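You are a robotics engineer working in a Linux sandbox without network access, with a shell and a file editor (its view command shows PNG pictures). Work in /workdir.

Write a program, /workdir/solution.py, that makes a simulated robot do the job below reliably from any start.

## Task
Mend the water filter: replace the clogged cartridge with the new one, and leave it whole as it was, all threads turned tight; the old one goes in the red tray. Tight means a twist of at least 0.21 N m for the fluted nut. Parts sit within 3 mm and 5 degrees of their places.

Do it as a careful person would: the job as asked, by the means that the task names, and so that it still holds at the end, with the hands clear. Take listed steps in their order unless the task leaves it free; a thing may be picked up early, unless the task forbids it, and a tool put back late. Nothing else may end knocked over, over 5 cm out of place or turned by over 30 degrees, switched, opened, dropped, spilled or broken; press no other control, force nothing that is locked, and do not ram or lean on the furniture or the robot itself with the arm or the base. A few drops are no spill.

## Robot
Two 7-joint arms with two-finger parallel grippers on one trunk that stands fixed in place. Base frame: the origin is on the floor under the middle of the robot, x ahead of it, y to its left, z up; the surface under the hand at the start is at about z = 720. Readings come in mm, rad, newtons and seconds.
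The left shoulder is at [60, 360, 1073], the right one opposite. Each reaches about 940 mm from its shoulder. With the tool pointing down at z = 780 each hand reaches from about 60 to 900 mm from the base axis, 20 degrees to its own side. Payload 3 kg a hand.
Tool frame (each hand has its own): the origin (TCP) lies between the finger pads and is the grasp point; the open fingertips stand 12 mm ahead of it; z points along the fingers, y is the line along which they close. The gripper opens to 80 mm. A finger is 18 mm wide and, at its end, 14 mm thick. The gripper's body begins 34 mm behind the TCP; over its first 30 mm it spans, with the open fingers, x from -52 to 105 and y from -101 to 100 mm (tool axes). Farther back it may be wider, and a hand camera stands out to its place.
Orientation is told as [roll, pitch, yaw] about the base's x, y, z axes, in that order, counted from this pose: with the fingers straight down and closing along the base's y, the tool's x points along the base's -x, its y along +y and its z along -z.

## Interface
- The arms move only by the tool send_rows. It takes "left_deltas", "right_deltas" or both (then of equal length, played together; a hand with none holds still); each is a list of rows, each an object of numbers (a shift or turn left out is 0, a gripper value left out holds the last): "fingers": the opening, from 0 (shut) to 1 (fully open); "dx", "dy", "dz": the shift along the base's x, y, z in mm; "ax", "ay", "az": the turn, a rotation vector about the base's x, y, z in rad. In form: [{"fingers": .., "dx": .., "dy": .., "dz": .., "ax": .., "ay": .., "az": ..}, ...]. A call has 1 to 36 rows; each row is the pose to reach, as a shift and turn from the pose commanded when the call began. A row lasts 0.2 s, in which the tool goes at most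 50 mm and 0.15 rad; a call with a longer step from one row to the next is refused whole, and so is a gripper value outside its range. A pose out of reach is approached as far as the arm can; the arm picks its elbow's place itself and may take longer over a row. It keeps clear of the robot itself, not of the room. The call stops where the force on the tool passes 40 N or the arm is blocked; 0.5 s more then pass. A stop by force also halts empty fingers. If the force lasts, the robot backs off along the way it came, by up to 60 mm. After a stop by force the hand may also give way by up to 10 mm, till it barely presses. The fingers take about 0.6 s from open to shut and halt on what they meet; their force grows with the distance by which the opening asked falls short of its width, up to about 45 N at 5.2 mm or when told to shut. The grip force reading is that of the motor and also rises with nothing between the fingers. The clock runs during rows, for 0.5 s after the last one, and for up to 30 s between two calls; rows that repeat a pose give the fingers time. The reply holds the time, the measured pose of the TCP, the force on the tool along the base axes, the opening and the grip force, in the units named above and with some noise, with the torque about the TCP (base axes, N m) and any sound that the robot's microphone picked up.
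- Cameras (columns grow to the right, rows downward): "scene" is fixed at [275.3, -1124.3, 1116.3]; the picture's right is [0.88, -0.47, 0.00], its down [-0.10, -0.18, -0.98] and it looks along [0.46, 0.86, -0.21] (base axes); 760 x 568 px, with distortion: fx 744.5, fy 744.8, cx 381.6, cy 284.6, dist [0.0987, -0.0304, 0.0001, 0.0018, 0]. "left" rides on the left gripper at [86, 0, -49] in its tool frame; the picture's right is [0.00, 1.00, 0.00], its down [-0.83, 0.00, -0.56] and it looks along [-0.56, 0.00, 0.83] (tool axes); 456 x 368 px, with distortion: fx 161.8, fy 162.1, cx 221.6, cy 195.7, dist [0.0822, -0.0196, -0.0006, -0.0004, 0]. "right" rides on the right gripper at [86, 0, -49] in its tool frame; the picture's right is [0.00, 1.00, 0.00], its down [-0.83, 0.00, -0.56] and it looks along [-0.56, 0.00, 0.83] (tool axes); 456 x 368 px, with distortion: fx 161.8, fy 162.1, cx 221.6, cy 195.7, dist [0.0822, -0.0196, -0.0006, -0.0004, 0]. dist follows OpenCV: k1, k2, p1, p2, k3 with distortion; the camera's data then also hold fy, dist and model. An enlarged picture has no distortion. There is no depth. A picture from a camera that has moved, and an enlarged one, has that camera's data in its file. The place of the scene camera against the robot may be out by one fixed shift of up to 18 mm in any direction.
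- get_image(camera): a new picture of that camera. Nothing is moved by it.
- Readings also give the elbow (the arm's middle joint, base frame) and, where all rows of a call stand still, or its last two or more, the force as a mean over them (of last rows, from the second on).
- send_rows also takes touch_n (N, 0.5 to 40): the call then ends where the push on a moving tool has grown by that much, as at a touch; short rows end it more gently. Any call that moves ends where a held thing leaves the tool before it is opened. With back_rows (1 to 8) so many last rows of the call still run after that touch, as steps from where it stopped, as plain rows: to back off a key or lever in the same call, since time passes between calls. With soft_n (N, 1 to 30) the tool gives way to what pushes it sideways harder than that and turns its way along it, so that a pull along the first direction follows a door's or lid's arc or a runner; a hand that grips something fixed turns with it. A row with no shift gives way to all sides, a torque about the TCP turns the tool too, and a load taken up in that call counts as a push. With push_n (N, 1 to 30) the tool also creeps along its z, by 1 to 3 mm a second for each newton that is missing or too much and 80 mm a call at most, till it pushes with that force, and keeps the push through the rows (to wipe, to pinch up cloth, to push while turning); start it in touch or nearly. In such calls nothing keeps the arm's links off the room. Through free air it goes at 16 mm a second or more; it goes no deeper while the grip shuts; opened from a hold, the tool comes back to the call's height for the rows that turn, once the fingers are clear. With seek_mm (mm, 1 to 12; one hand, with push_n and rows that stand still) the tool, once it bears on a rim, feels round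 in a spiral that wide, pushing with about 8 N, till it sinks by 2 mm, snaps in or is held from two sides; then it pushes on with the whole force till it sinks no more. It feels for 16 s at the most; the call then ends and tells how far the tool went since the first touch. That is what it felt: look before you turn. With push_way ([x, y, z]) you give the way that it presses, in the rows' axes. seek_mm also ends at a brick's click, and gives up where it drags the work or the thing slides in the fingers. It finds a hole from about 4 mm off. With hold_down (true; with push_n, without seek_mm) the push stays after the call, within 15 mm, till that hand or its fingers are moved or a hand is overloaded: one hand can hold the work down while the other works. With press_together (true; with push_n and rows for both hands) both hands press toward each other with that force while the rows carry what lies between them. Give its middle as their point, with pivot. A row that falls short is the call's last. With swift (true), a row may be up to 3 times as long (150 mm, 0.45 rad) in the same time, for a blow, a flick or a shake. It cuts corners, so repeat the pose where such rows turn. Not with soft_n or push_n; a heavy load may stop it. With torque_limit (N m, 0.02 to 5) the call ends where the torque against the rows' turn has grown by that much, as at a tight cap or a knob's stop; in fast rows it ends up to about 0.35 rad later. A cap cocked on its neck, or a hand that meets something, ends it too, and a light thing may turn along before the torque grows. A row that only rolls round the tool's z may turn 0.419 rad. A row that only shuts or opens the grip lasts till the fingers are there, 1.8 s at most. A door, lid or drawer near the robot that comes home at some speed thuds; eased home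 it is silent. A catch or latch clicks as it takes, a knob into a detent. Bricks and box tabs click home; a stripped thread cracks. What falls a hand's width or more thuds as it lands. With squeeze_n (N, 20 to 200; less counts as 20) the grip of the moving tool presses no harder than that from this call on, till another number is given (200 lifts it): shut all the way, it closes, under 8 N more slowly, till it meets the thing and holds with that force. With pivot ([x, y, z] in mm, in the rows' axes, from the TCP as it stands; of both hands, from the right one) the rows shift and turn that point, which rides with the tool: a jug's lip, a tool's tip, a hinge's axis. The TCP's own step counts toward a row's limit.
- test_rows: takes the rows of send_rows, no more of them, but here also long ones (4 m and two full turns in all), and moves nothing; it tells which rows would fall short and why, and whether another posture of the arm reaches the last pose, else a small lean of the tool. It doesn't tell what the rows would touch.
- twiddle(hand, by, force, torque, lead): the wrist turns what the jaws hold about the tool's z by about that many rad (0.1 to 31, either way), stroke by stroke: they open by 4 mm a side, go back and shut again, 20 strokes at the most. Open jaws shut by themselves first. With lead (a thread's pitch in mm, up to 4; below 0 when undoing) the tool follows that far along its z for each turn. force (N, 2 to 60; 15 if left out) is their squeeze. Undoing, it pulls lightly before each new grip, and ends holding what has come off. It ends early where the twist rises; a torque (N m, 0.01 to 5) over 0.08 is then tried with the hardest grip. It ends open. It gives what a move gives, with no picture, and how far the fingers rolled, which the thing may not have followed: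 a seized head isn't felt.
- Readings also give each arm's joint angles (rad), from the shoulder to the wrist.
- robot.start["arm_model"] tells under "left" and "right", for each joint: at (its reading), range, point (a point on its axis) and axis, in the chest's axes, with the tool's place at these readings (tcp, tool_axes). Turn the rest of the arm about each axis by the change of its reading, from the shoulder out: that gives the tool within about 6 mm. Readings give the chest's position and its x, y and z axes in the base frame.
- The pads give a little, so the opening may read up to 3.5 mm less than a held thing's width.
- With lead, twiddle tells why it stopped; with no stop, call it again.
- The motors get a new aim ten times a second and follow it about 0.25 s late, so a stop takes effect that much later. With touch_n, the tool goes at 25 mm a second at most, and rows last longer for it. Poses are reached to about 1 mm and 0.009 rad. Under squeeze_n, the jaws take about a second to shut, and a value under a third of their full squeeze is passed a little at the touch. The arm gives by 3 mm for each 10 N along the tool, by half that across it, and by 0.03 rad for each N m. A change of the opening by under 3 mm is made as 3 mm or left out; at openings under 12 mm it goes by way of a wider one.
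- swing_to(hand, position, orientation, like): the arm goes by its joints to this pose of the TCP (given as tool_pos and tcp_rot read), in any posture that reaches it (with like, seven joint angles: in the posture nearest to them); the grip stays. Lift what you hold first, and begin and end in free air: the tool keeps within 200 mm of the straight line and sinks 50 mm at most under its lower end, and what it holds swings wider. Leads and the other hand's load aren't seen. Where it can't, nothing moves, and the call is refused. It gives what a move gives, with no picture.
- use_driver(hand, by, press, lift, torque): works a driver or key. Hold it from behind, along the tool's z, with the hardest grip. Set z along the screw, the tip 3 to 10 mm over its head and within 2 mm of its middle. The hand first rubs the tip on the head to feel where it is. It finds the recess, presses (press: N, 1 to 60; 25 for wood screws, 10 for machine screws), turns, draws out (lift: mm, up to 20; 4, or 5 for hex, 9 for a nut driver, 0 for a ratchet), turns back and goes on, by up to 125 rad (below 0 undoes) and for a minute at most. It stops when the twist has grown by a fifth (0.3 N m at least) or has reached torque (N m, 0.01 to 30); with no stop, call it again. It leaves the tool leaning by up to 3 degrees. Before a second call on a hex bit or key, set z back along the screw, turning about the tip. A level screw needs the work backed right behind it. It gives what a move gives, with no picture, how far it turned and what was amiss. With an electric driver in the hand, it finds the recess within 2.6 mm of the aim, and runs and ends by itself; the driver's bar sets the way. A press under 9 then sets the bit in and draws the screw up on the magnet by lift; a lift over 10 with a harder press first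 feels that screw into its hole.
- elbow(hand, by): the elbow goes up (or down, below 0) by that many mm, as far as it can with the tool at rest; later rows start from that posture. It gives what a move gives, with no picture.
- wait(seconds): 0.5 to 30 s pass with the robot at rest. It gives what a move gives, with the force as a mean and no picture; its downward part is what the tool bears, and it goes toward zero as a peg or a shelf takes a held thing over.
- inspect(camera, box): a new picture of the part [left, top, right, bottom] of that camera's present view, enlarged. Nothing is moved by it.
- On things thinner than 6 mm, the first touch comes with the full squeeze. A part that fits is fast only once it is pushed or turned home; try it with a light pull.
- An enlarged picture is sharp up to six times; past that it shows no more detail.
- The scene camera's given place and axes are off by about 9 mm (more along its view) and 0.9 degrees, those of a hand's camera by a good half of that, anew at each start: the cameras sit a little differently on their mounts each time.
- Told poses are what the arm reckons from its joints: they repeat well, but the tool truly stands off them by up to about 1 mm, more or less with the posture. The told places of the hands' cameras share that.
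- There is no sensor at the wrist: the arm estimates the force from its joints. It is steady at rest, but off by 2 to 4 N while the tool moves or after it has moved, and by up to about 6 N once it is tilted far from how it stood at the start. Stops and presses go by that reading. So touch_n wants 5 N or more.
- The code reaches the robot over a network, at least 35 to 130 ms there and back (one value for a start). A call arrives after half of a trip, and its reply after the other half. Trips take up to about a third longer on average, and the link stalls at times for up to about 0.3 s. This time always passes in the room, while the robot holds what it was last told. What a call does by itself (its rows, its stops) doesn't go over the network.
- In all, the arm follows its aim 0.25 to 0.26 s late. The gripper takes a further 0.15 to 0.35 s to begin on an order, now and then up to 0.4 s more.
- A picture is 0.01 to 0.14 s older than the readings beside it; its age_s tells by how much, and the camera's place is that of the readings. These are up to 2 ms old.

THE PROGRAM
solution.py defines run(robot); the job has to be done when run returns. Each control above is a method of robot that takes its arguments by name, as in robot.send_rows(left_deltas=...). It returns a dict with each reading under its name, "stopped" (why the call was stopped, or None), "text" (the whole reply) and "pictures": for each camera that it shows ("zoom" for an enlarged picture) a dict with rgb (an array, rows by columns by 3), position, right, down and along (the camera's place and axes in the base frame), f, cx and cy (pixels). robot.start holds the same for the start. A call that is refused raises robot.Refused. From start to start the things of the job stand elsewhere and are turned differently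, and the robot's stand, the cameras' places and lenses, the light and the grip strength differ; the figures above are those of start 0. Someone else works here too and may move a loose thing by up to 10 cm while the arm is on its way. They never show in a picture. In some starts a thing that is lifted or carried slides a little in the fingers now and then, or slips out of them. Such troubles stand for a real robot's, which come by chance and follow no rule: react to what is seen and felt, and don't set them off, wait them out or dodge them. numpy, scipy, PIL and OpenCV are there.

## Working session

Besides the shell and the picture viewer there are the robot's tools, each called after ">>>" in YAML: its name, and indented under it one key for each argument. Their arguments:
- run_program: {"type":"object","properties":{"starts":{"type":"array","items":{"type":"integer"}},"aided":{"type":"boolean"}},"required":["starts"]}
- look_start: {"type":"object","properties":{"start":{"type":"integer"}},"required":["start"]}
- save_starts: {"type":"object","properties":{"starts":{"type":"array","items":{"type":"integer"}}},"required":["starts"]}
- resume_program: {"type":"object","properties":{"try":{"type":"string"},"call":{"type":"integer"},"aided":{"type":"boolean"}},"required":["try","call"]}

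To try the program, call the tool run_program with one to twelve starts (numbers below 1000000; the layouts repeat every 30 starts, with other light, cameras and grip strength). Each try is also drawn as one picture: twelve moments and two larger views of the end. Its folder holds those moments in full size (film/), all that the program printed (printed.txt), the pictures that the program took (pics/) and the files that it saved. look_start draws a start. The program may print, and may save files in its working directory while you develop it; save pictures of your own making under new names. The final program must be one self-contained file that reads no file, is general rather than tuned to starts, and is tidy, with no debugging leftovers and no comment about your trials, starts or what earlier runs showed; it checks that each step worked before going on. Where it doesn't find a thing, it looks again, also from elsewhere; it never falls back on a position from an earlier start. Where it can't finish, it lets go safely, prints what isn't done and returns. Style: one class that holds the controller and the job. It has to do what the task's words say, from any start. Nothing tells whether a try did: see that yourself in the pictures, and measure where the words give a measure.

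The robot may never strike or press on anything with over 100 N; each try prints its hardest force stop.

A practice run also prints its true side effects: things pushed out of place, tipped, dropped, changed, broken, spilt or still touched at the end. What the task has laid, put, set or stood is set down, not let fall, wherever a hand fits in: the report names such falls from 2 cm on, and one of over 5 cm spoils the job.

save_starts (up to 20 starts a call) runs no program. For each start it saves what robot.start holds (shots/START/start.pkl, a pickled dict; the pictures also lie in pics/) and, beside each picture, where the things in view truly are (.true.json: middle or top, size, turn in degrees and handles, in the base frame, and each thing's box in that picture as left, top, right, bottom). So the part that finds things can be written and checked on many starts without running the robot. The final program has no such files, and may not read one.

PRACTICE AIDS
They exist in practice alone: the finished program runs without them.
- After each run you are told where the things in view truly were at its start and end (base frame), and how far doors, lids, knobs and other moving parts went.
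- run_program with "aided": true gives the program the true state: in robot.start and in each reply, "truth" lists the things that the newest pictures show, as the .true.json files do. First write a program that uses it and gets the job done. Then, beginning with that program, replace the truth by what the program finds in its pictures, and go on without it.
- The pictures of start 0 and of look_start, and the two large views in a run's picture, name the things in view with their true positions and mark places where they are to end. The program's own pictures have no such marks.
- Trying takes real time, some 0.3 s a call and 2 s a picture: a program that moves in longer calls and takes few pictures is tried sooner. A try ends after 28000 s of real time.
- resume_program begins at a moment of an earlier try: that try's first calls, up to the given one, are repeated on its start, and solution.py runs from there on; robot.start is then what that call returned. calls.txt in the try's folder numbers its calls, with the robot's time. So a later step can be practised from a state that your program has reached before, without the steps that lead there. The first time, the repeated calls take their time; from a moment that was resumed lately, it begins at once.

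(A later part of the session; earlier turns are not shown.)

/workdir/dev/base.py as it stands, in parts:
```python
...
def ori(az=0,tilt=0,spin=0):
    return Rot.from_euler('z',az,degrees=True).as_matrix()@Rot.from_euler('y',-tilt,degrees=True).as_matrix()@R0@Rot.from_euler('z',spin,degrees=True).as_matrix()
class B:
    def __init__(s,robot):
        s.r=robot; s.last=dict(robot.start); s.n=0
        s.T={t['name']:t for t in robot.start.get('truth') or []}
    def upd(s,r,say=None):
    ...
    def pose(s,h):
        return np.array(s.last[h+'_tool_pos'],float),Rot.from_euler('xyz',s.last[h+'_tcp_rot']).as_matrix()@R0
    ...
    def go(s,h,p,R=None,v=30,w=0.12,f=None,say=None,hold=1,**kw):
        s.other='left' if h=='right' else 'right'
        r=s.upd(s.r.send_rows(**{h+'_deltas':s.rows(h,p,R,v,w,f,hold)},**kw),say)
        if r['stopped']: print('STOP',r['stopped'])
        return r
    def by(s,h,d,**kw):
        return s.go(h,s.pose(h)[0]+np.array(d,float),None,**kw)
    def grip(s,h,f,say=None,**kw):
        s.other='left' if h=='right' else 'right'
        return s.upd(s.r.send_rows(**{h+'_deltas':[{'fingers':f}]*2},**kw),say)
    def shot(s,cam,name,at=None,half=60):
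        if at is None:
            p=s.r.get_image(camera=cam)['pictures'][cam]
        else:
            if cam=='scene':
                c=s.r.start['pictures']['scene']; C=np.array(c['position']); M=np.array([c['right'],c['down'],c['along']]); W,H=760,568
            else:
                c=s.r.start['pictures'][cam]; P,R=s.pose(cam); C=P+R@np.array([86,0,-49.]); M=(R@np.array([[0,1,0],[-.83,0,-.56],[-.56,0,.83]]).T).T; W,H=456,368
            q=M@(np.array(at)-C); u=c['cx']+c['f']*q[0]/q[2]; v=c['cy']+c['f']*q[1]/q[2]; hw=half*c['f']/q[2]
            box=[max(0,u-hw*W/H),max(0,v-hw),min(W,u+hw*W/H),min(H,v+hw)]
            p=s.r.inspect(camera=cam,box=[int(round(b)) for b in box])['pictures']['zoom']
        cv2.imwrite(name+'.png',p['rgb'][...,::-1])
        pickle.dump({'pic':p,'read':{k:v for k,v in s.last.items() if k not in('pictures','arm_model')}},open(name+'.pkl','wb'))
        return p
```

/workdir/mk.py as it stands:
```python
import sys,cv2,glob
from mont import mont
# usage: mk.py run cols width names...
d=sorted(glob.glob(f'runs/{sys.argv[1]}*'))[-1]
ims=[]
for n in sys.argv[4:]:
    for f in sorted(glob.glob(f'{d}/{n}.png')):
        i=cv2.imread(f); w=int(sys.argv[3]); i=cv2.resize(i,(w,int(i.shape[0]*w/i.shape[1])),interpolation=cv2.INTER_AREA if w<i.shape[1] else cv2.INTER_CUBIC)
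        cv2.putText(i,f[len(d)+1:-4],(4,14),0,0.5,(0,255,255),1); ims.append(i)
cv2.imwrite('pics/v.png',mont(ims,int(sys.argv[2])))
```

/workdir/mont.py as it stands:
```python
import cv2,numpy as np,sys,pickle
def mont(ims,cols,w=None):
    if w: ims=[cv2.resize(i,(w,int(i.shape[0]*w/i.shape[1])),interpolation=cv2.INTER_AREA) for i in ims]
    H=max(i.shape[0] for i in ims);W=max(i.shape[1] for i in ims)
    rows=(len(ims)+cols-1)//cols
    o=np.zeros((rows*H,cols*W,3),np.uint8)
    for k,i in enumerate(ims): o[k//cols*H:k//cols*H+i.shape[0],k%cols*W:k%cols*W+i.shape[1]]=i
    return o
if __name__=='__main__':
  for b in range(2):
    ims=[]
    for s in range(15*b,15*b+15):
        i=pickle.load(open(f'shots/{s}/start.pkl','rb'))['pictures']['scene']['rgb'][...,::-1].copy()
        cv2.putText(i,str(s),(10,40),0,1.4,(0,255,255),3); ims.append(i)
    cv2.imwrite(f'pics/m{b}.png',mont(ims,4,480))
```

```bash
cd /workdir; grep -v "torque\|mean force" runs/005*/printed.txt | head -48; cat runs/005*/calls.txt | head -14; python3 mk.py 005 3 500 a_off b_lift film/11*
```

```text
-- twiddle 
 clock: 74.1
right_tool_pos: [738.6, -19.9, 891.6]
right_tcp_rot: [-0.011, -0.005, -2.265]
right_ft_force: [0.0, 0.8, -0.1]
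right_finger_gap: 42.3
right_grasp_force: 0.0
right_joint angles: [0.063, 0.995, 0.649, 1.166, -0.576, 1.166, -3.307]
fingers rolled: -16.232
strokes: 6
[('water filter base', [761.0, -26.0, 802.0], -48.0, 0), ('fluted nut', [738.0, -20.0, 884.0], 163.0, 0)]
-- twiddle 
 clock: 139.7
right_tool_pos: [738.4, -20.2, 894.6]
right_tcp_rot: [0.004, -0.009, -2.255]
right_ft_force: [0.3, -0.3, -1.4]
right_finger_gap: 42.3
right_grasp_force: 0.0
right_joint angles: [0.079, 0.977, 0.62, 1.175, -0.562, 1.161, -3.32]
fingers rolled: -12.566
strokes: 5
[('water filter base', [761.0, -26.0, 802.0], -48.0, 0), ('fluted nut', [738.0, -20.0, 886.0], 163.0, 0)]
-- twiddle 
 clock: 187.1
right_tool_pos: [739.0, -20.2, 901.7]
right_tcp_rot: [0.007, -0.005, -2.255]
right_ft_force: [-1.6, -0.2, -1.0]
right_finger_gap: 27.4
right_grasp_force: 23.1
right_joint angles: [0.082, 0.967, 0.616, 1.173, -0.555, 1.164, -3.323]
fingers rolled: -9.425
strokes: 4
stopped: it has come off its thread and is still held
[('water filter base', [761.0, -26.0, 802.0], -48.0, 0), ('fluted nut', [738.0, -20.0, 893.0], -17.0, 1)]
-- lift 
 clock: 188.7
right_tool_pos: [738.7, -20.1, 932.2]
right_tcp_rot: [0.007, -0.005, -2.255]
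right_ft_force: [-0.3, -0.5, -1.8]
right_finger_gap: 27.4
right_grasp_force: 37.2
right_joint angles: [0.079, 0.93, 0.63, 1.157, -0.539, 1.213, -3.332]
right joints allow a turn about the tool's z of: [5.76, -0.349]
[('fluted nut', [738.0, -20.0, 923.0], -17.0, 1)]
-- set 
 clock: 194.5
right_tool_pos: [712.0, -45.6, 899.1]
right_tcp_rot: [0.005, -0.003, -1.656]
1 3.4 s send_rows
2 4.8 s send_rows
3 74.1 s twiddle
4 74.2 s get_image
5 139.7 s twiddle
6 139.7 s get_image
7 187.1 s twiddle
8 187.2 s get_image
9 187.3 s inspect
10 188.7 s send_rows
11 188.7 s inspect
12 188.8 s get_image
13 190.8 s send_rows
14 190.9 s inspect
```

View /workdir/pics/v.png

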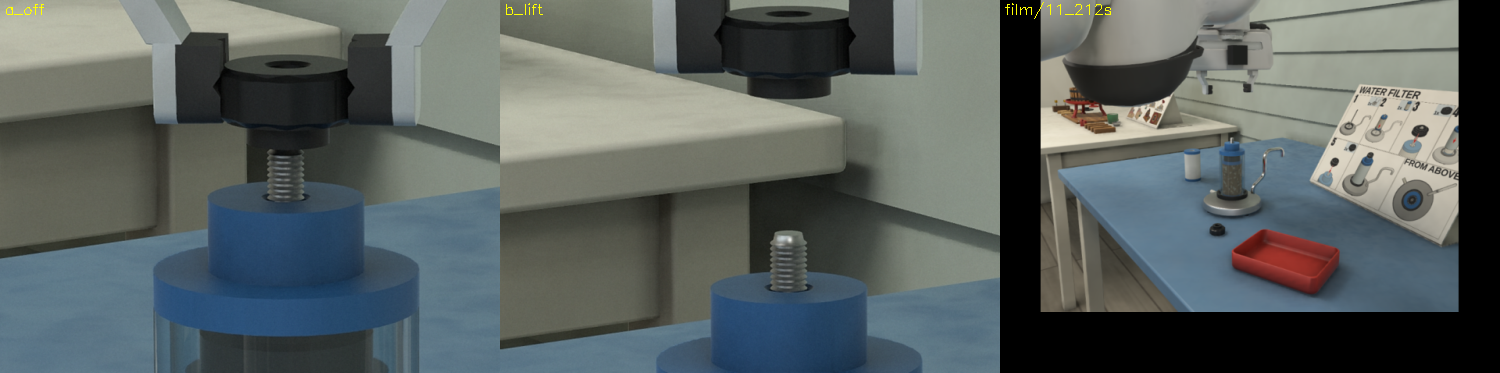

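```bash
cd /workdir; cat > dev/e3.py <<'E'
def run(robot):
    b=B(robot)
    c=np.array([738,-20,880.])
    def tr(*names):
        r=robot.get_image(camera='scene')
        print([(t['name'],t['centre'],t['yaw'],t['tilt']) for t in r['truth'] if any(n in t['name'] for n in names) and 'centre' in t])
    p,R=b.pose('right')
    b.go('right',p,ori(120))
    b.go('right',[620,-130,930],ori(20))
    b.shot('right','c_held',b.pose('right')[0],30)
    b.go('right',[620,-130,750],ori(20))
    b.by('right',[0,0,-30],touch_n=6,say='set',v=3)
    b.grip('right',0.6)
    b.by('right',[0,0,200])
    b.go('right',c+[0,0,70],ori(20))
    b.shot('right','d_rod',c,30)
    b.go('right',c+[0,0,-11],ori(20),f=0.6)
    b.grip('right',0,squeeze_n=30,say='grip')
    b.by('right',[0,0,20],v=3,say='lift housing')
    tr('hous','base','cap')
    b.by('right',[0,0,135],v=10,say='lift housing')
    b.shot('scene','e_lifted',c,70)
    b.shot('right','f_lifted',b.pose('right')[0]-[0,0,40],60)
    b.go('right',[580,-20,1020],ori(20))
    b.go('right',[580,-20,860],ori(20))
    b.by('right',[0,0,-30],touch_n=6,say='set',v=3)
    b.grip('right',0.6)
    b.by('right',[0,0,150])
    b.go('right',c+[0,0,40],ori(20),f=1)
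    b.shot('right','g_cap',c-[0,0,25],35)
    b.shot('scene','h_cap',c-[0,0,20],40)
    tr('hous','base','cap','nut')
E
cat dev/base.py dev/e3.py > solution.py
sed -i "s/return '\\\\n'.join(l for l in r\['text'\].split('\\\\n') if not l.startswith('chest') and 'elbow' not in l and not l.startswith(s.other))/return ' | '.join(l.replace('right_','').replace('left_','') for l in r['text'].split('\\\\n') if not l.startswith('chest') and 'elbow' not in l and 'allow' not in l and 'torque' not in l and not l.startswith(s.other))/" dev/base.py; grep -n "join" dev/base.py; cat dev/base.py dev/e3.py > solution.py
```

```text
15:        return ' | '.join(l.replace('right_','').replace('left_','') for l in r['text'].split('\n') if not l.startswith('chest') and 'elbow' not in l and 'allow' not in l and 'torque' not in l and not l.startswith(s.other))
```

>>> resume_program:
  try: "005_start17"
  call: 12
  aided: true

```text
start 17: the program crashed; ended at 197 s after 2 calls; force stops 0; side effects: wf nut is still touched; picture: runs/006_start17/film.png
truly, at the start (base frame, mm): water filter base middle [761.0, -26.0, 802.0], turned -48.0 degrees; new cartridge middle [764.0, 221.0, 762.0], turned -36.0 degrees; sealing cap middle [738.0, -20.0, 840.0], turned -48.0 degrees; clear filter housing middle [738.0, -20.0, 810.0], turned -48.0 degrees; fluted nut middle [738.0, -20.0, 880.0], turned -48.0 degrees; clogged cartridge middle [738.0, -20.0, 790.0], turned -48.0 degrees; scrap top [660.0, -296.0, 724.0], turned -68.0 degrees; red tray middle [660.0, -296.0, 735.0], turned -68.0 degrees
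truly, at the end (base frame, mm): water filter base middle [761.0, -26.0, 802.0], turned -48.0 degrees; new cartridge middle [764.0, 221.0, 762.0], turned -36.0 degrees; sealing cap middle [738.0, -20.0, 840.0], turned -48.0 degrees; clear filter housing middle [738.0, -20.0, 810.0], turned -48.0 degrees; fluted nut middle [620.0, -130.0, 921.0], turned 133.0 degrees; clogged cartridge middle [738.0, -20.0, 790.0], turned -48.0 degrees; scrap top [660.0, -296.0, 724.0], turned -68.0 degrees; red tray middle [660.0, -296.0, 735.0], turned -68.0 degrees
Traceback (most recent call last):
  File "solution.py", line 63, in run
    b.shot('right','c_held',b.pose('right')[0],30)
    ~~~~~~^^^^^^^^^^^^^^^^^^^^^^^^^^^^^^^^^^^^^^^^
  File "solution.py", line 47, in shot
    c=s.r.start['pictures'][cam]; P,R=s.pose(cam); C=P+R@np.array([86,0,-49.]); M=(R@np.array([[0,1,0],[-.83,0,-.56],[-.56,0,.83]]).T).T; W,H=456,368
      ~~~~~~~~~~~~~~~~~~~~~^^^^^
KeyError: 'right'
```

```bash
cd /workdir; python3 - <<'E'
s=open('dev/base.py').read()
s=s.replace("s.T={t['name']","s.cams={c:(robot.start.get('pictures',{}).get(c) or robot.get_image(camera=c)['pictures'][c]) for c in('scene','left','right')}\n        s.T={t['name']")
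s=s.replace("s.r.start['pictures']['scene']","s.cams['scene']").replace("s.r.start['pictures'][cam]","s.cams[cam]")
open('dev/base.py','w').write(s)
E
cat dev/base.py dev/e3.py > solution.py
```

```text
(no output)
```

>>> resume_program:
  try: "005_start17"
  call: 12
  aided: true

```text
start 17: the program ran to its end; ended at 227 s after 27 calls; force stops 0; side effects: none; picture: runs/007_start17/film.png
truly, at the start (base frame, mm): water filter base middle [761.0, -26.0, 802.0], turned -48.0 degrees; new cartridge middle [764.0, 221.0, 762.0], turned -36.0 degrees; sealing cap middle [738.0, -20.0, 840.0], turned -48.0 degrees; clear filter housing middle [738.0, -20.0, 810.0], turned -48.0 degrees; fluted nut middle [738.0, -20.0, 880.0], turned -48.0 degrees; clogged cartridge middle [738.0, -20.0, 790.0], turned -48.0 degrees; scrap top [660.0, -296.0, 724.0], turned -68.0 degrees; red tray middle [660.0, -296.0, 735.0], turned -68.0 degrees
truly, at the end (base frame, mm): water filter base middle [761.0, -26.0, 802.0], turned -48.0 degrees; new cartridge middle [764.0, 221.0, 762.0], turned -36.0 degrees; sealing cap middle [738.0, -20.0, 840.0], turned -48.0 degrees; clear filter housing middle [580.0, -19.0, 782.0], turned -48.0 degrees; fluted nut middle [621.0, -130.0, 728.0], turned 132.0 degrees; clogged cartridge middle [738.0, -20.0, 790.0], turned -48.0 degrees; scrap top [660.0, -296.0, 724.0], turned -68.0 degrees; red tray middle [660.0, -296.0, 735.0], turned -68.0 degrees; leaflet middle [1072.0, -213.0, 853.0], turned -101.0 degrees
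-- set 
 clock: 200.8 | tool_pos: [620.5, -130.4, 737.4] | tcp_rot: [0.002, -0.007, 0.347] | ft_force: [-0.4, -0.9, -0.5] | finger_gap: 27.4 | grasp_force: 37.6 | joint angles: [0.335, 0.735, 0.049, 1.951, -0.073, 0.45, 0.089] | stopped in row 7 (right hand): the force on the tool changed by as much as was asked; the commanded pose now lies on the row's line, as far along as the tool got
STOP stopped in row 7 (right hand): the force on the tool changed by as much as was asked; the commanded pose now lies on the row's line, as far along as the tool got
-- grip 
 clock: 209.6 | tool_pos: [737.9, -20.2, 869.5] | tcp_rot: [0.0, 0.0, 0.347] | ft_force: [-2.6, -0.5, 0.0] | mean force: [-2.55, -0.57, 0.07] | finger_gap: 31.3 | grasp_force: 30.6 | joint angles: [0.408, 0.904, 0.084, 1.213, -0.079, 1.028, 0.152]
-- lift housing 
 clock: 211.8 | tool_pos: [738.3, -20.0, 889.9] | tcp_rot: [0.0, 0.0, 0.347] | ft_force: [-0.1, -1.0, -2.1] | finger_gap: 31.3 | grasp_force: 30.0 | joint angles: [0.407, 0.876, 0.087, 1.206, -0.075, 1.061, 0.152]
[('water filter base', [761.0, -26.0, 802.0], -48.0, 0), ('sealing cap', [738.0, -20.0, 840.0], -48.0, 0), ('clear filter housing', [738.0, -19.0, 830.0], -48.0, 0)]
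-- lift housing 
 clock: 215.4 | tool_pos: [738.6, -20.2, 1024.4] | tcp_rot: [0.0, 0.0, 0.347] | ft_force: [-0.6, -0.2, -2.4] | finger_gap: 31.3 | grasp_force: 30.2 | joint angles: [0.408, 0.768, 0.094, 1.049, -0.066, 1.328, 0.143]
-- set 
 clock: 221.8 | tool_pos: [580.0, -19.5, 841.5] | tcp_rot: [0.0, 0.0, 0.349] | ft_force: [-0.5, -1.4, 0.8] | finger_gap: 31.3 | grasp_force: 30.4 | joint angles: [0.464, 0.545, 0.119, 1.941, -0.099, 0.661, 0.297] | stopped in row 9 (right hand): the force on the tool changed by as much as was asked; the commanded pose now lies on the row's line, as far along as the tool got
STOP stopped in row 9 (right hand): the force on the tool changed by as much as was asked; the commanded pose now lies on the row's line, as far along as the tool got
[('water filter base', [761.0, -26.0, 802.0], -48.0, 0), ('sealing cap', [738.0, -20.0, 840.0], -48.0, 0), ('clear filter housing', [580.0, -19.0, 782.0], -48.0, 0), ('fluted nut', [621.0, -130.0, 728.0], 132.0, 0)]
```

```bash
cd /workdir; python3 mk.py 007 3 600 c_held d_rod e_lifted f_lifted g_cap h_cap; cat runs/007*/calls.txt | tail -3
```

```text
37 227.0 s inspect
38 227.1 s inspect
39 227.2 s get_image
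```

View /workdir/pics/v.png

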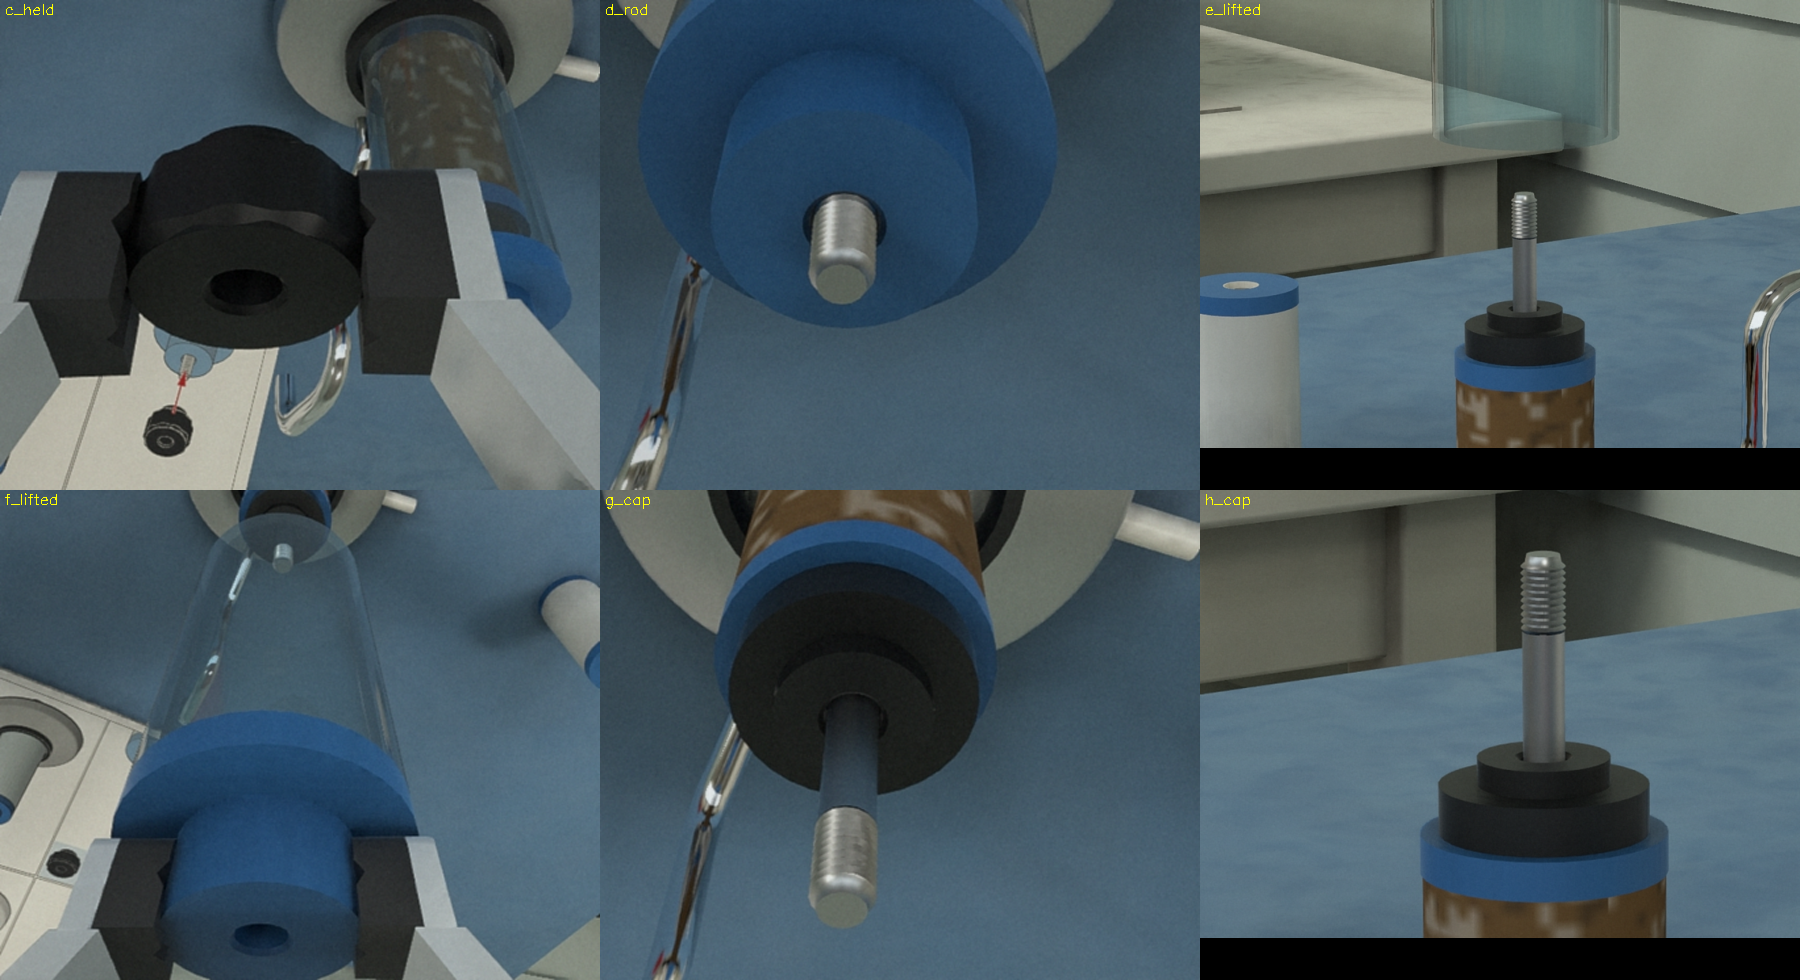

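```bash
cd /workdir; cat > dev/kin.py <<'E'
import numpy as np,pickle,json
from scipy.spatial.transform import Rotation as Rot
from base import ori
class Arm:
    def __init__(s,m,chest):
        s.at=np.array(m['at']); s.lo,s.hi=np.array(m['range']).T
        s.pt=np.array(m['point'])+chest; s.ax=np.array(m['axis']); s.ax/=np.linalg.norm(s.ax,axis=1)[:,None]
        s.tcp=np.array(m['tcp'])+chest; s.R=np.array(m['tool_axes']).T
    def fk(s,q):
        R=np.eye(3);t=np.zeros(3);P=[];A=[]
        Rs=Rot.from_rotvec(s.ax*(q-s.at)[:,None]).as_matrix()
        for i in range(7):
            P.append(R@s.pt[i]+t);A.append(R@s.ax[i])
            t=t+R@(s.pt[i]-Rs[i]@s.pt[i]);R=R@Rs[i]
        return R@s.tcp+t,R@s.R,np.array(P),np.array(A)
    def ik(s,p,R,q,n=60):
        q=q.copy()
        for _ in range(n):
            x,Rx,P,A=s.fk(q)
            e=np.r_[p-x,300*Rot.from_matrix(R@Rx.T).as_rotvec()]
            if np.linalg.norm(e)<0.05: break
            J=np.r_[np.cross(A,x-P).T,300*A.T]
            d=J.T@np.linalg.solve(J@J.T+100*np.eye(6),e)
            d*=min(1,0.2/abs(d).max())
            q=np.clip(q+d,s.lo,s.hi)
        return q,np.linalg.norm(e)
def truth(s):
    T={}
    for c in ('scene','left','right'):
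        for t in json.load(open(f'/workdir/shots/{s}/pics/000_{c}.true.json'))['things']: T[t['name']]=t
    return T
if __name__=='__main__':
    d=pickle.load(open('/workdir/shots/0/start.pkl','rb'))
    a=Arm(d['arm_model']['left'],np.array(d['chest position']))
    S=a.pt[0]
    print(S,[np.linalg.norm(a.pt[i]-a.pt[j]).round(1) for i,j in((0,3),(3,5),(5,6))],np.linalg.norm(a.tcp-a.pt[5]))
    for tilt,z in((0,733),(0,800),(0,885),(0,915),(0,1020),(20,1020),(30,800),(45,736),(45,800),(45,826),(45,980),(55,800),(55,980)):
        q=a.at.copy()
        for r in range(600,1000,2):
            q,e=a.ik(np.array([60+r,360,z]),ori(0,tilt),q)
            if e>0.5: break
        print(tilt,z,r,q.round(2))
    for s in range(30):
        T=truth(s); o=[]
        for n,k in(('fluted nut','centre'),('new cartridge','centre'),('scrap','top')):
            p=np.array(T[n][k][:2]); o.append(f"{p} L{np.hypot(*(p-[60,360])):.0f} R{np.hypot(*(p-[60,-360])):.0f}")
        print(s,' | '.join(o),'spout',T['fluted nut']['yaw']+40,T.get('leaflet',{}).get('centre'))
E
cd dev; python3 kin.py
```

```text
[  60.   360.  1072.9] [np.float64(326.6), np.float64(392.8), np.float64(138.5)] 224.93281219066282
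0 733 796 [ 0.    1.5  -0.01  0.47  0.01  1.17 -0.  ]
0 800 806 [ 0.    1.41 -0.01  0.47  0.01  1.26 -0.  ]
0 885 808 [ 0.    1.29 -0.01  0.47  0.01  1.38 -0.  ]
0 915 808 [ 0.    1.25 -0.01  0.47  0.01  1.42 -0.  ]
0 1020 792 [ 0.    1.1  -0.01  0.47  0.01  1.57 -0.  ]
20 1020 866 [ 0.    1.16 -0.01  0.47  0.01  1.16 -0.  ]
30 800 888 [ 0.    1.49 -0.    0.5   0.    0.63 -0.  ]
45 736 600 [ 0.03  0.9  -0.03  2.22 -0.02 -0.58  0.04]
45 800 600 [ 0.04  0.71 -0.05  2.33 -0.03 -0.58  0.05]
45 826 600 [ 0.05  0.64 -0.06  2.36 -0.04 -0.58  0.05]
45 980 930 [ 0.    1.31 -0.    0.5   0.    0.55  0.  ]
55 800 600 [ 0.07  0.79 -0.08  2.35 -0.02 -0.58  0.07]
55 980 600 [ 0.11  0.27 -0.13  2.5  -0.05 -0.58  0.06]
0 [742.  68.] L742 R805 | [869. 198.] L825 R983 | [ 787. -285.] L972 R731 spout -48.0 None
1 [715.  14.] L741 R754 | [909. 130.] L880 R980 | [ 838. -334.] L1043 R778 spout -21.0 None
2 [700. 248.] L650 R883 | [885. 171.] L846 R981 | [ 833. -208.] L959 R788 spout -107.0 None
3 [754. -40.] L801 R764 | [762. 216.] L717 R908 | [ 707. -292.] L919 R651 spout -15.0 None
4 [764.  45.] L771 R812 | [780. 348.] L720 R1010 | [ 686. -281.] L896 R631 spout -59.0 None
5 [734. 177.] L698 R862 | [927. 265.] L872 R1069 | [ 790. -169.] L902 R755 spout -66.0 None
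6 [746. 118.] L727 R836 | [796. 254.] L744 R958 | [ 721. -152.] L836 R693 spout -65.0 None
7 [731. -60.] L792 R735 | [911.  72.] L898 R954 | [ 704. -343.] L953 R644 spout -35.0 None
8 [776. -44.] L822 R783 | [643.   1.] L685 R686 | [ 763. -513.] L1121 R719 spout -25.0 None
9 [805. 116.] L784 R884 | [600. 198.] L564 R777 | [ 763. -204.] L901 R720 spout -57.0 None
10 [798.  88.] L787 R863 | [813. 270.] L758 R982 | [ 727. -355.] L978 R667 spout -54.0 None
11 [764. -20.] L800 R782 | [730. 259.] L678 R912 | [ 794. -267.] L965 R740 spout -3.0 None
12 [765. -92.] L837 R754 | [859.  78.] L847 R911 | [ 831. -425.] L1100 R774 spout -91.0 None
13 [781. -14.] L812 R800 | [721. 289.] L665 R926 | [ 865. -314.] L1050 R806 spout 2.0 None
14 [785.  88.] L774 R852 | [663. 290.] L607 R887 | [ 784. -360.] L1021 R724 spout -57.0 None
15 [736. -35.] L783 R750 | [820. 168.] L784 R925 | [ 736. -313.] L954 R678 spout -6.0 None
16 [733.  98.] L722 R814 | [816. 236.] L766 R963 | [ 783. -202.] L916 R740 spout -69.0 None
17 [738. -20.] L777 R758 | [764. 221.] L718 R913 | [ 660. -296.] L889 R603 spout -8.0 None
18 [693.  -6.] L731 R725 | [675. 197.] L636 R830 | [ 717. -319.] L945 R658 spout 14.0 None
19 [779.  74.] L774 R840 | [744. 272.] L690 R931 | [ 741. -222.] L896 R695 spout 6.0 None
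20 [789.  68.] L785 R845 | [658. 240.] L610 R847 | [ 745. -349.] L986 R685 spout 0.0 None
21 [715.   0.] L747 R747 | [676. 235.] L629 R856 | [ 734. -311.] L951 R676 spout -14.0 None
22 [804. 204.] L760 R934 | [795. -86.] L860 R784 | [ 769. -412.] L1048 R711 spout -86.0 None
23 [716.  69.] L718 R784 | [739. 216.] L694 R890 | [ 839. -292.] L1016 R782 spout -64.0 None
24 [738.  26.] L756 R780 | [875. 215.] L828 R997 | [ 789. -298.] L982 R732 spout -13.0 None
25 [757.   9.] L780 R789 | [683. 230.] L636 R858 | [ 695. -276.] L899 R641 spout -97.0 None
26 [728. -17.] L767 R751 | [812. 169.] L776 R919 | [ 857. -341.] L1061 R797 spout -58.0 None
27 [778.  93.] L766 R849 | [709. 237.] L661 R882 | [ 716. -191.] L857 R677 spout -73.0 None
28 [782. 101.] L767 R857 | [823. 227.] L775 R963 | [ 707. -258.] L895 R655 spout -54.0 None
29 [668. 145.] L645 R790 | [733. 282.] L678 R930 | [ 802. -195.] L927 R760 spout -63.0 None
```

```bash
cd /workdir; cat > dev/e4.py <<'E'
def run(robot):
    b=B(robot)
    c=np.array([738,-20,0.]); Z=np.array([0,0,1.])
    def tr(*names):
        r=robot.get_image(camera='scene')
        print([(t['name'],t['centre'],t['yaw'],t['tilt']) for t in r['truth'] if any(n in t['name'] for n in names) and 'centre' in t])
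    h='right'
    b.go(h,c+Z*862,ori(20),f=31/80)
    b.by(h,[0,0,-10],touch_n=6,say='touch cap',v=1)
    b.by(h,[0,0,1.5],say='up')
    b.shot('scene','a_capgrip',c+Z*860,40)
    b.grip(h,0,squeeze_n=20,say='grip')
    b.by(h,[0,0,10],v=2,say='lift cap')
    b.by(h,[0,0,55],v=10,say='lift cap')
    tr('cap')
    b.shot(h,'b_capheld',b.pose(h)[0]-Z*25,45)
    b.go(h,[660,-200,920],ori(20))
    b.go(h,[660,-200,750],ori(20))
    b.by(h,[0,0,-15],touch_n=6,say='set',v=2)
    b.grip(h,0.6)
    b.by(h,[0,0,250],f=1)
    az=-10; R=ori(az,50); u=np.array([np.cos(np.radians(az)),np.sin(np.radians(az)),0])
    b.go(h,c+Z*1000-u*60,R,say='pre')
    b.go(h,c+Z*850-u*45,R,say='pre')
    b.shot(h,'c_pre',c+Z*820,85)
    b.go(h,c+Z*824-u*2,R,say='at',v=10)
    b.shot('scene','d_at',c+Z*840,90)
    b.grip(h,0,squeeze_n=25,say='grip')
    b.by(h,[0,0,10],v=2,say='lift cart')
    b.by(h,[0,0,140],v=10,say='lift cart')
    tr('clog','base')
    b.shot(h,'e_held',c+Z*925,80)
    b.shot('scene','f_held',c+Z*880,140)
    b.by(h,[0,0,-14],v=5)
    b.by(h,[0,0,-145],v=5,touch_n=8,say='reinsert')
    tr('clog','base')
E
cat dev/base.py dev/e4.py > solution.py
```

```text
(no output)
```

>>> resume_program:
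  try: "007_start17"
  call: 39
  aided: true

```text
start 17: the program ran to its end; ended at 270 s after 30 calls; force stops 3, the hardest at 77 N; side effects: none; picture: runs/008_start17/film.png
truly, at the start (base frame, mm): water filter base middle [761.0, -26.0, 802.0], turned -48.0 degrees; new cartridge middle [764.0, 221.0, 762.0], turned -36.0 degrees; sealing cap middle [738.0, -20.0, 840.0], turned -48.0 degrees; clear filter housing middle [738.0, -20.0, 810.0], turned -48.0 degrees; fluted nut middle [738.0, -20.0, 880.0], turned -48.0 degrees; clogged cartridge middle [738.0, -20.0, 790.0], turned -48.0 degrees; scrap top [660.0, -296.0, 724.0], turned -68.0 degrees; red tray middle [660.0, -296.0, 735.0], turned -68.0 degrees
truly, at the end (base frame, mm): 
rot: [0.002, -0.869, -0.174] | ft_force: [0.1, 2.9, -1.1] | finger_gap: 79.6 | grasp_force: 0.1 | joint angles: [0.822, 0.41, -0.297, 1.881, -1.208, 0.473, 1.772] | stops so far: 1, the hardest at 77 N
-- pre 
 clock: 251.3 | tool_pos: [691.0, -12.5, 884.7] | tcp_rot: [0.0, -0.862, -0.171] | ft_force: [0.0, 2.9, 2.2] | finger_gap: 79.6 | grasp_force: 0.1 | joint angles: [0.831, 0.656, -0.349, 1.787, -1.382, 0.368, 2.037] | stops so far: 2, the hardest at 77 N | stopped in row 7 (right hand): the force on the tool passed its limit at 47 N (the readings are from after the stop); the commanded pose is now the measured one
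STOP stopped in row 7 (right hand): the force on the tool passed its limit at 47 N (the readings are from after the stop); the commanded pose is now the measured one
-- at 
 clock: 252.9 | tool_pos: [709.5, -9.3, 875.8] | tcp_rot: [0.08, -0.763, -0.257] | ft_force: [-1.0, 0.9, -0.4] | finger_gap: 79.6 | grasp_force: 0.1 | joint angles: [0.724, 0.7, -0.265, 1.723, -1.19, 0.325, 1.871] | stops so far: 3, the hardest at 77 N | stopped in row 5 (right hand): the force on the tool passed its limit at 47 N (the readings are from after the stop); the commanded pose is now the measured one
STOP stopped in row 5 (right hand): the force on the tool passed its limit at 47 N (the readings are from after the stop); the commanded pose is now the measured one
-- grip 
 clock: 256.6 | tool_pos: [711.1, -10.8, 878.0] | tcp_rot: [0.08, -0.793, -0.262] | ft_force: [-1.1, 2.6, -0.7] | mean force: [-1.0, 2.55, -0.81] | finger_gap: 0.0 | grasp_force: 30.1 | joint angles: [0.749, 0.702, -0.293, 1.721, -1.232, 0.328, 1.922] | stops so far: 3, the hardest at 77 N
-- lift cart 
 clock: 258.4 | tool_pos: [711.0, -10.6, 888.4] | tcp_rot: [0.082, -0.792, -0.262] | ft_force: [-0.7, 1.5, -1.2] | finger_gap: 0.0 | grasp_force: 29.7 | joint angles: [0.744, 0.681, -0.286, 1.73, -1.215, 0.337, 1.897] | stops so far: 3, the hardest at 77 N
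-- lift cart 
 clock: 262.1 | tool_pos: [710.9, -11.4, 1028.3] | tcp_rot: [0.08, -0.792, -0.262] | ft_force: [-1.0, 2.4, -1.7] | finger_gap: 0.0 | grasp_force: 29.5 | joint angles: [0.679, 0.428, -0.176, 1.78, -0.983, 0.485, 1.557] | stops so far: 3, the hardest at 77 N
[]
-- reinsert 
 clock: 270.3 | tool_pos: [711.3, -10.5, 869.3] | tcp_rot: [0.082, -0.793, -0.262] | ft_force: [-1.2, 1.2, 0.0] | finger_gap: 0.0 | grasp_force: 29.7 | joint angles: [0.757, 0.723, -0.309, 1.712, -1.237, 0.318, 1.941] | stops so far: 3, the hardest at 77 N
[]
```

```bash
cd /workdir; head -16 runs/008*/printed.txt | cut -c1-520; python3 mk.py 008 3 600 a_capgrip b_capheld c_pre d_at film/07* film/11*
```

```text
-- touch cap 
 clock: 231.2 | tool_pos: [738.8, -19.7, 854.7] | tcp_rot: [-0.002, 0.0, 0.342] | ft_force: [-0.8, -0.1, 1.3] | finger_gap: 32.0 | grasp_force: 0.0 | joint angles: [0.403, 0.93, 0.093, 1.204, -0.089, 1.011, 0.162] | stopped in row 11 (right hand): the force on the tool changed by as much as was asked; the commanded pose now lies on the row's line, as far along as the tool got
STOP stopped in row 11 (right hand): the force on the tool changed by as much as was asked; the commanded pose now lies on the row's line, as far along as the tool got
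-- up 
 clock: 232.1 | tool_pos: [738.7, -19.8, 856.1] | tcp_rot: [-0.002, 0.0, 0.342] | ft_force: [-1.0, -0.8, 0.0] | finger_gap: 32.0 | grasp_force: 0.0 | joint angles: [0.403, 0.929, 0.093, 1.206, -0.089, 1.012, 0.164]
-- grip 
 clock: 233.8 | tool_pos: [738.7, -19.8, 856.1] | tcp_rot: [-0.002, 0.0, 0.342] | ft_force: [-1.0, -0.7, 0.1] | mean force: [-1.01, -0.73, 0.04] | finger_gap: 21.6 | grasp_force: 16.6 | joint angles: [0.403, 0.929, 0.093, 1.206, -0.089, 1.012, 0.164]
-- lift cap 
 clock: 235.6 | tool_pos: [738.6, -19.9, 865.8] | tcp_rot: [-0.002, 0.0, 0.342] | ft_force: [0.6, -1.1, -2.0] | finger_gap: 21.6 | grasp_force: 16.8 | joint angles: [0.401, 0.913, 0.094, 1.208, -0.089, 1.026, 0.162]
-- lift cap 
 clock: 237.5 | tool_pos: [738.4, -20.2, 921.6] | tcp_rot: [-0.002, 0.0, 0.342] | ft_force: [-0.8, 0.3, -2.4] | finger_gap: 21.6 | grasp_force: 16.9 | joint angles: [0.4, 0.838, 0.098, 1.19, -0.082, 1.115, 0.159]
[('sealing cap', [738.0, -20.0, 905.0], -48.0, 0)]
STOP stopped in row 7 (right hand): the force on the tool passed its limit at 77 N (the readings are from after the stop); the commanded pose is now the measured one
-- set 
 clock: 242.9 | tool_pos: [660.5, -199.6, 771.6] | tcp_rot: [-0.002, 0.0, 0.353] | ft_force: [0.6, 0.3, 0.1] | finger_gap: 21.6 | grasp_force: 17.0 | joint angles: [0.202, 0.689, 0.058, 1.911, -0.072, 0.545, -0.042] | stops so far: 1, the hardest at 77 N | stopped in row 3 (right hand): the force on the tool changed by as much as was asked; the commanded pose now lies on the row's line, as far along as the tool got
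STOP stopped in row 3 (right hand): the force on the tool changed by as much as was asked; the commanded pose now lies on the row's line, as far along as the tool got
```

View /workdir/pics/v.png

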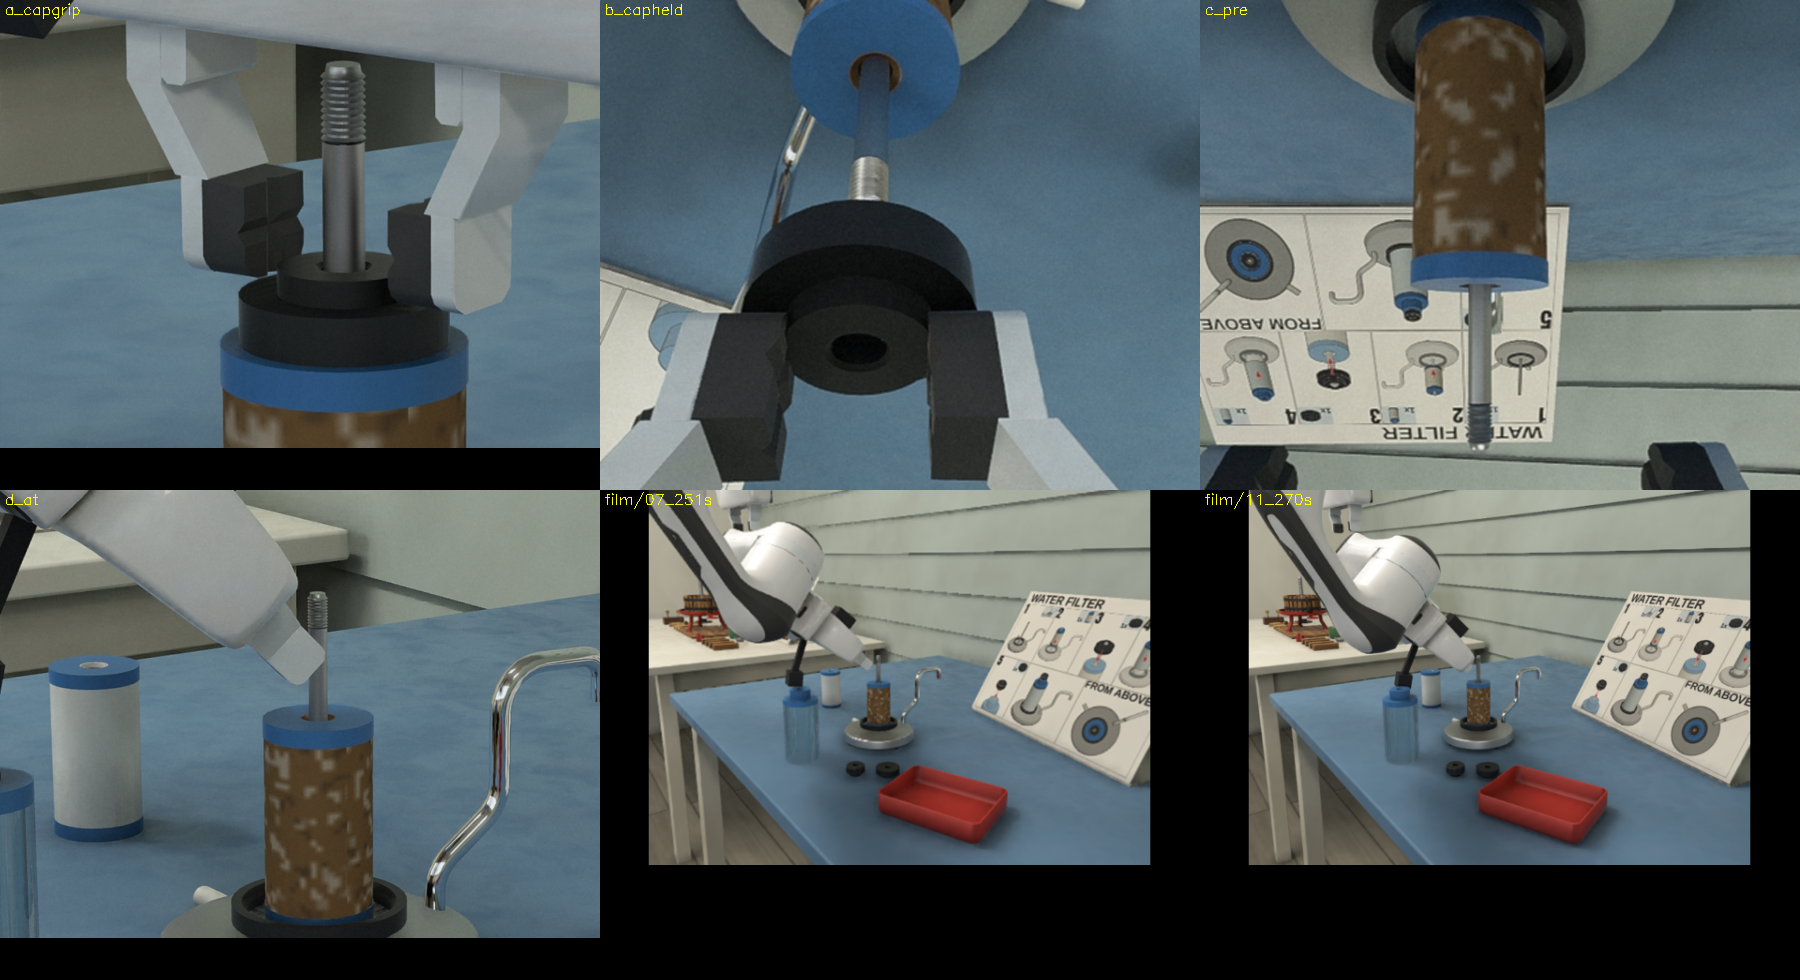

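```bash
cd /workdir; cat > dev/e5.py <<'E'
def run(robot):
    b=B(robot)
    c=np.array([738,-20,0.]); Z=np.array([0,0,1.])
    def tr(*names):
        r=robot.get_image(camera='scene')
        print([(t['name'],t['centre'],t['yaw'],t['tilt']) for t in r['truth'] if any(n in t['name'] for n in names) and 'centre' in t])
    h='right'
    b.by(h,[0,0,100],f=1)
    az=35; R=ori(az,50); u=np.array([np.cos(np.radians(az)),np.sin(np.radians(az)),0])
    b.go(h,c+Z*960-u*60,R,say='pre')
    b.go(h,c+Z*850-u*45,R,say='pre',v=15)
    b.go(h,c+Z*824-u*2,R,say='at',v=8)
    b.shot(h,'c_at',c+Z*810,85)
    b.shot('scene','d_at',c+Z*840,90)
    b.grip(h,0,squeeze_n=25,say='grip')
    b.by(h,[0,0,10],v=2,say='lift cart')
    b.by(h,[0,0,140],v=10,say='lift cart')
    tr('clog','base')
    b.shot(h,'e_held',c+Z*925,80)
    b.shot('scene','f_held',c+Z*880,140)
    b.by(h,[2.5,0,-9],v=5)
    b.by(h,[0,0,-20],v=2,touch_n=6,say='reinsert off')
    tr('clog','base')
    b.shot('scene','g_held',c+Z*880,60)
    b.go(h,c+Z*818-u*2,None,v=5,touch_n=8,say='reinsert')
    tr('clog','base')
    b.grip(h,1)
    b.by(h,-u*60+Z*30,v=10)
    b.by(h,Z*100)
    b.shot('scene','h_end',c+Z*800,90)
    tr('clog','base')
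E
cat dev/base.py dev/e5.py > solution.py; tail -1 runs/008*/calls.txt
```

```text
69 270.4 s get_image
```

>>> resume_program:
  try: "008_start17"
  call: 69
  aided: true

```text
start 17: the program ran to its end; ended at 302 s after 25 calls; force stops 3, the hardest at 77 N; side effects: none; picture: runs/009_start17/film.png
truly, at the start (base frame, mm): water filter base middle [761.0, -26.0, 802.0], turned -48.0 degrees; new cartridge middle [764.0, 221.0, 762.0], turned -36.0 degrees; sealing cap middle [738.0, -20.0, 840.0], turned -48.0 degrees; clear filter housing middle [738.0, -20.0, 810.0], turned -48.0 degrees; fluted nut middle [738.0, -20.0, 880.0], turned -48.0 degrees; clogged cartridge middle [738.0, -20.0, 790.0], turned -48.0 degrees; scrap top [660.0, -296.0, 724.0], turned -68.0 degrees; red tray middle [660.0, -296.0, 735.0], turned -68.0 degrees
truly, at the end (base frame, mm): 
: [689.1, -54.9, 960.2] | tcp_rot: [-0.005, -0.874, 0.613] | ft_force: [-0.3, 3.3, -0.1] | finger_gap: 80.0 | grasp_force: 0.0 | joint angles: [-0.066, 0.597, 0.442, 1.689, -2.423, -0.099, 2.042] | stops so far: 3, the hardest at 77 N
-- pre 
 clock: 276.6 | tool_pos: [701.3, -45.2, 850.2] | tcp_rot: [0.006, -0.871, 0.612] | ft_force: [-2.0, 1.7, 0.7] | finger_gap: 80.0 | grasp_force: 0.0 | joint angles: [-0.382, 1.026, 0.834, 1.691, -2.367, 0.192, 1.573] | stops so far: 3, the hardest at 77 N
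-- at 
 clock: 278.8 | tool_pos: [736.2, -21.1, 823.7] | tcp_rot: [-0.004, -0.878, 0.611] | ft_force: [-1.6, 0.8, -0.4] | finger_gap: 80.0 | grasp_force: 0.1 | joint angles: [-0.264, 1.148, 0.775, 1.491, -2.288, 0.173, 1.478] | stops so far: 3, the hardest at 77 N
-- grip 
 clock: 281.5 | tool_pos: [736.3, -21.3, 823.6] | tcp_rot: [-0.002, -0.878, 0.609] | ft_force: [-1.6, 0.8, -0.3] | mean force: [-1.6, 0.79, -0.33] | finger_gap: 43.5 | grasp_force: 22.5 | joint angles: [-0.264, 1.148, 0.775, 1.491, -2.288, 0.173, 1.478] | stops so far: 3, the hardest at 77 N
-- lift cart 
 clock: 283.3 | tool_pos: [736.0, -21.1, 833.6] | tcp_rot: [-0.003, -0.878, 0.611] | ft_force: [-2.1, 2.8, -2.7] | finger_gap: 43.5 | grasp_force: 22.0 | joint angles: [-0.264, 1.124, 0.771, 1.504, -2.258, 0.168, 1.466] | stops so far: 3, the hardest at 77 N
-- lift cart 
 clock: 286.9 | tool_pos: [736.0, -21.0, 973.7] | tcp_rot: [-0.003, -0.878, 0.611] | ft_force: [-1.0, 2.4, -2.9] | finger_gap: 43.5 | grasp_force: 22.4 | joint angles: [-0.248, 0.773, 0.695, 1.679, -1.634, 0.072, 1.08] | stops so far: 3, the hardest at 77 N
[]
-- reinsert off 
 clock: 291.1 | tool_pos: [738.0, -21.2, 945.3] | tcp_rot: [0.005, -0.875, 0.605] | ft_force: [-3.2, 3.5, 0.2] | finger_gap: 43.5 | grasp_force: 22.2 | joint angles: [-0.222, 0.831, 0.665, 1.635, -1.749, 0.063, 1.178] | stops so far: 3, the hardest at 77 N
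[]
-- reinsert 
 clock: 296.2 | tool_pos: [736.8, -21.6, 846.2] | tcp_rot: [-0.002, -0.876, 0.609] | ft_force: [-1.7, 0.8, -1.7] | finger_gap: 43.5 | grasp_force: 22.4 | joint angles: [-0.244, 1.079, 0.74, 1.511, -2.21, 0.143, 1.463] | stops so far: 3, the hardest at 77 N | stopped in row 22 (right hand): the force on the tool changed by as much as was asked; the commanded pose now lies on the row's line, as far along as the tool got
STOP stopped in row 22 (right hand): the force on the tool changed by as much as was asked; the commanded pose now lies on the row's line, as far along as the tool got
[]
[]
```

```bash
cd /workdir; python3 mk.py 009 3 600 c_at d_at e_held f_held g_held h_end
```

```text
(no output)
```

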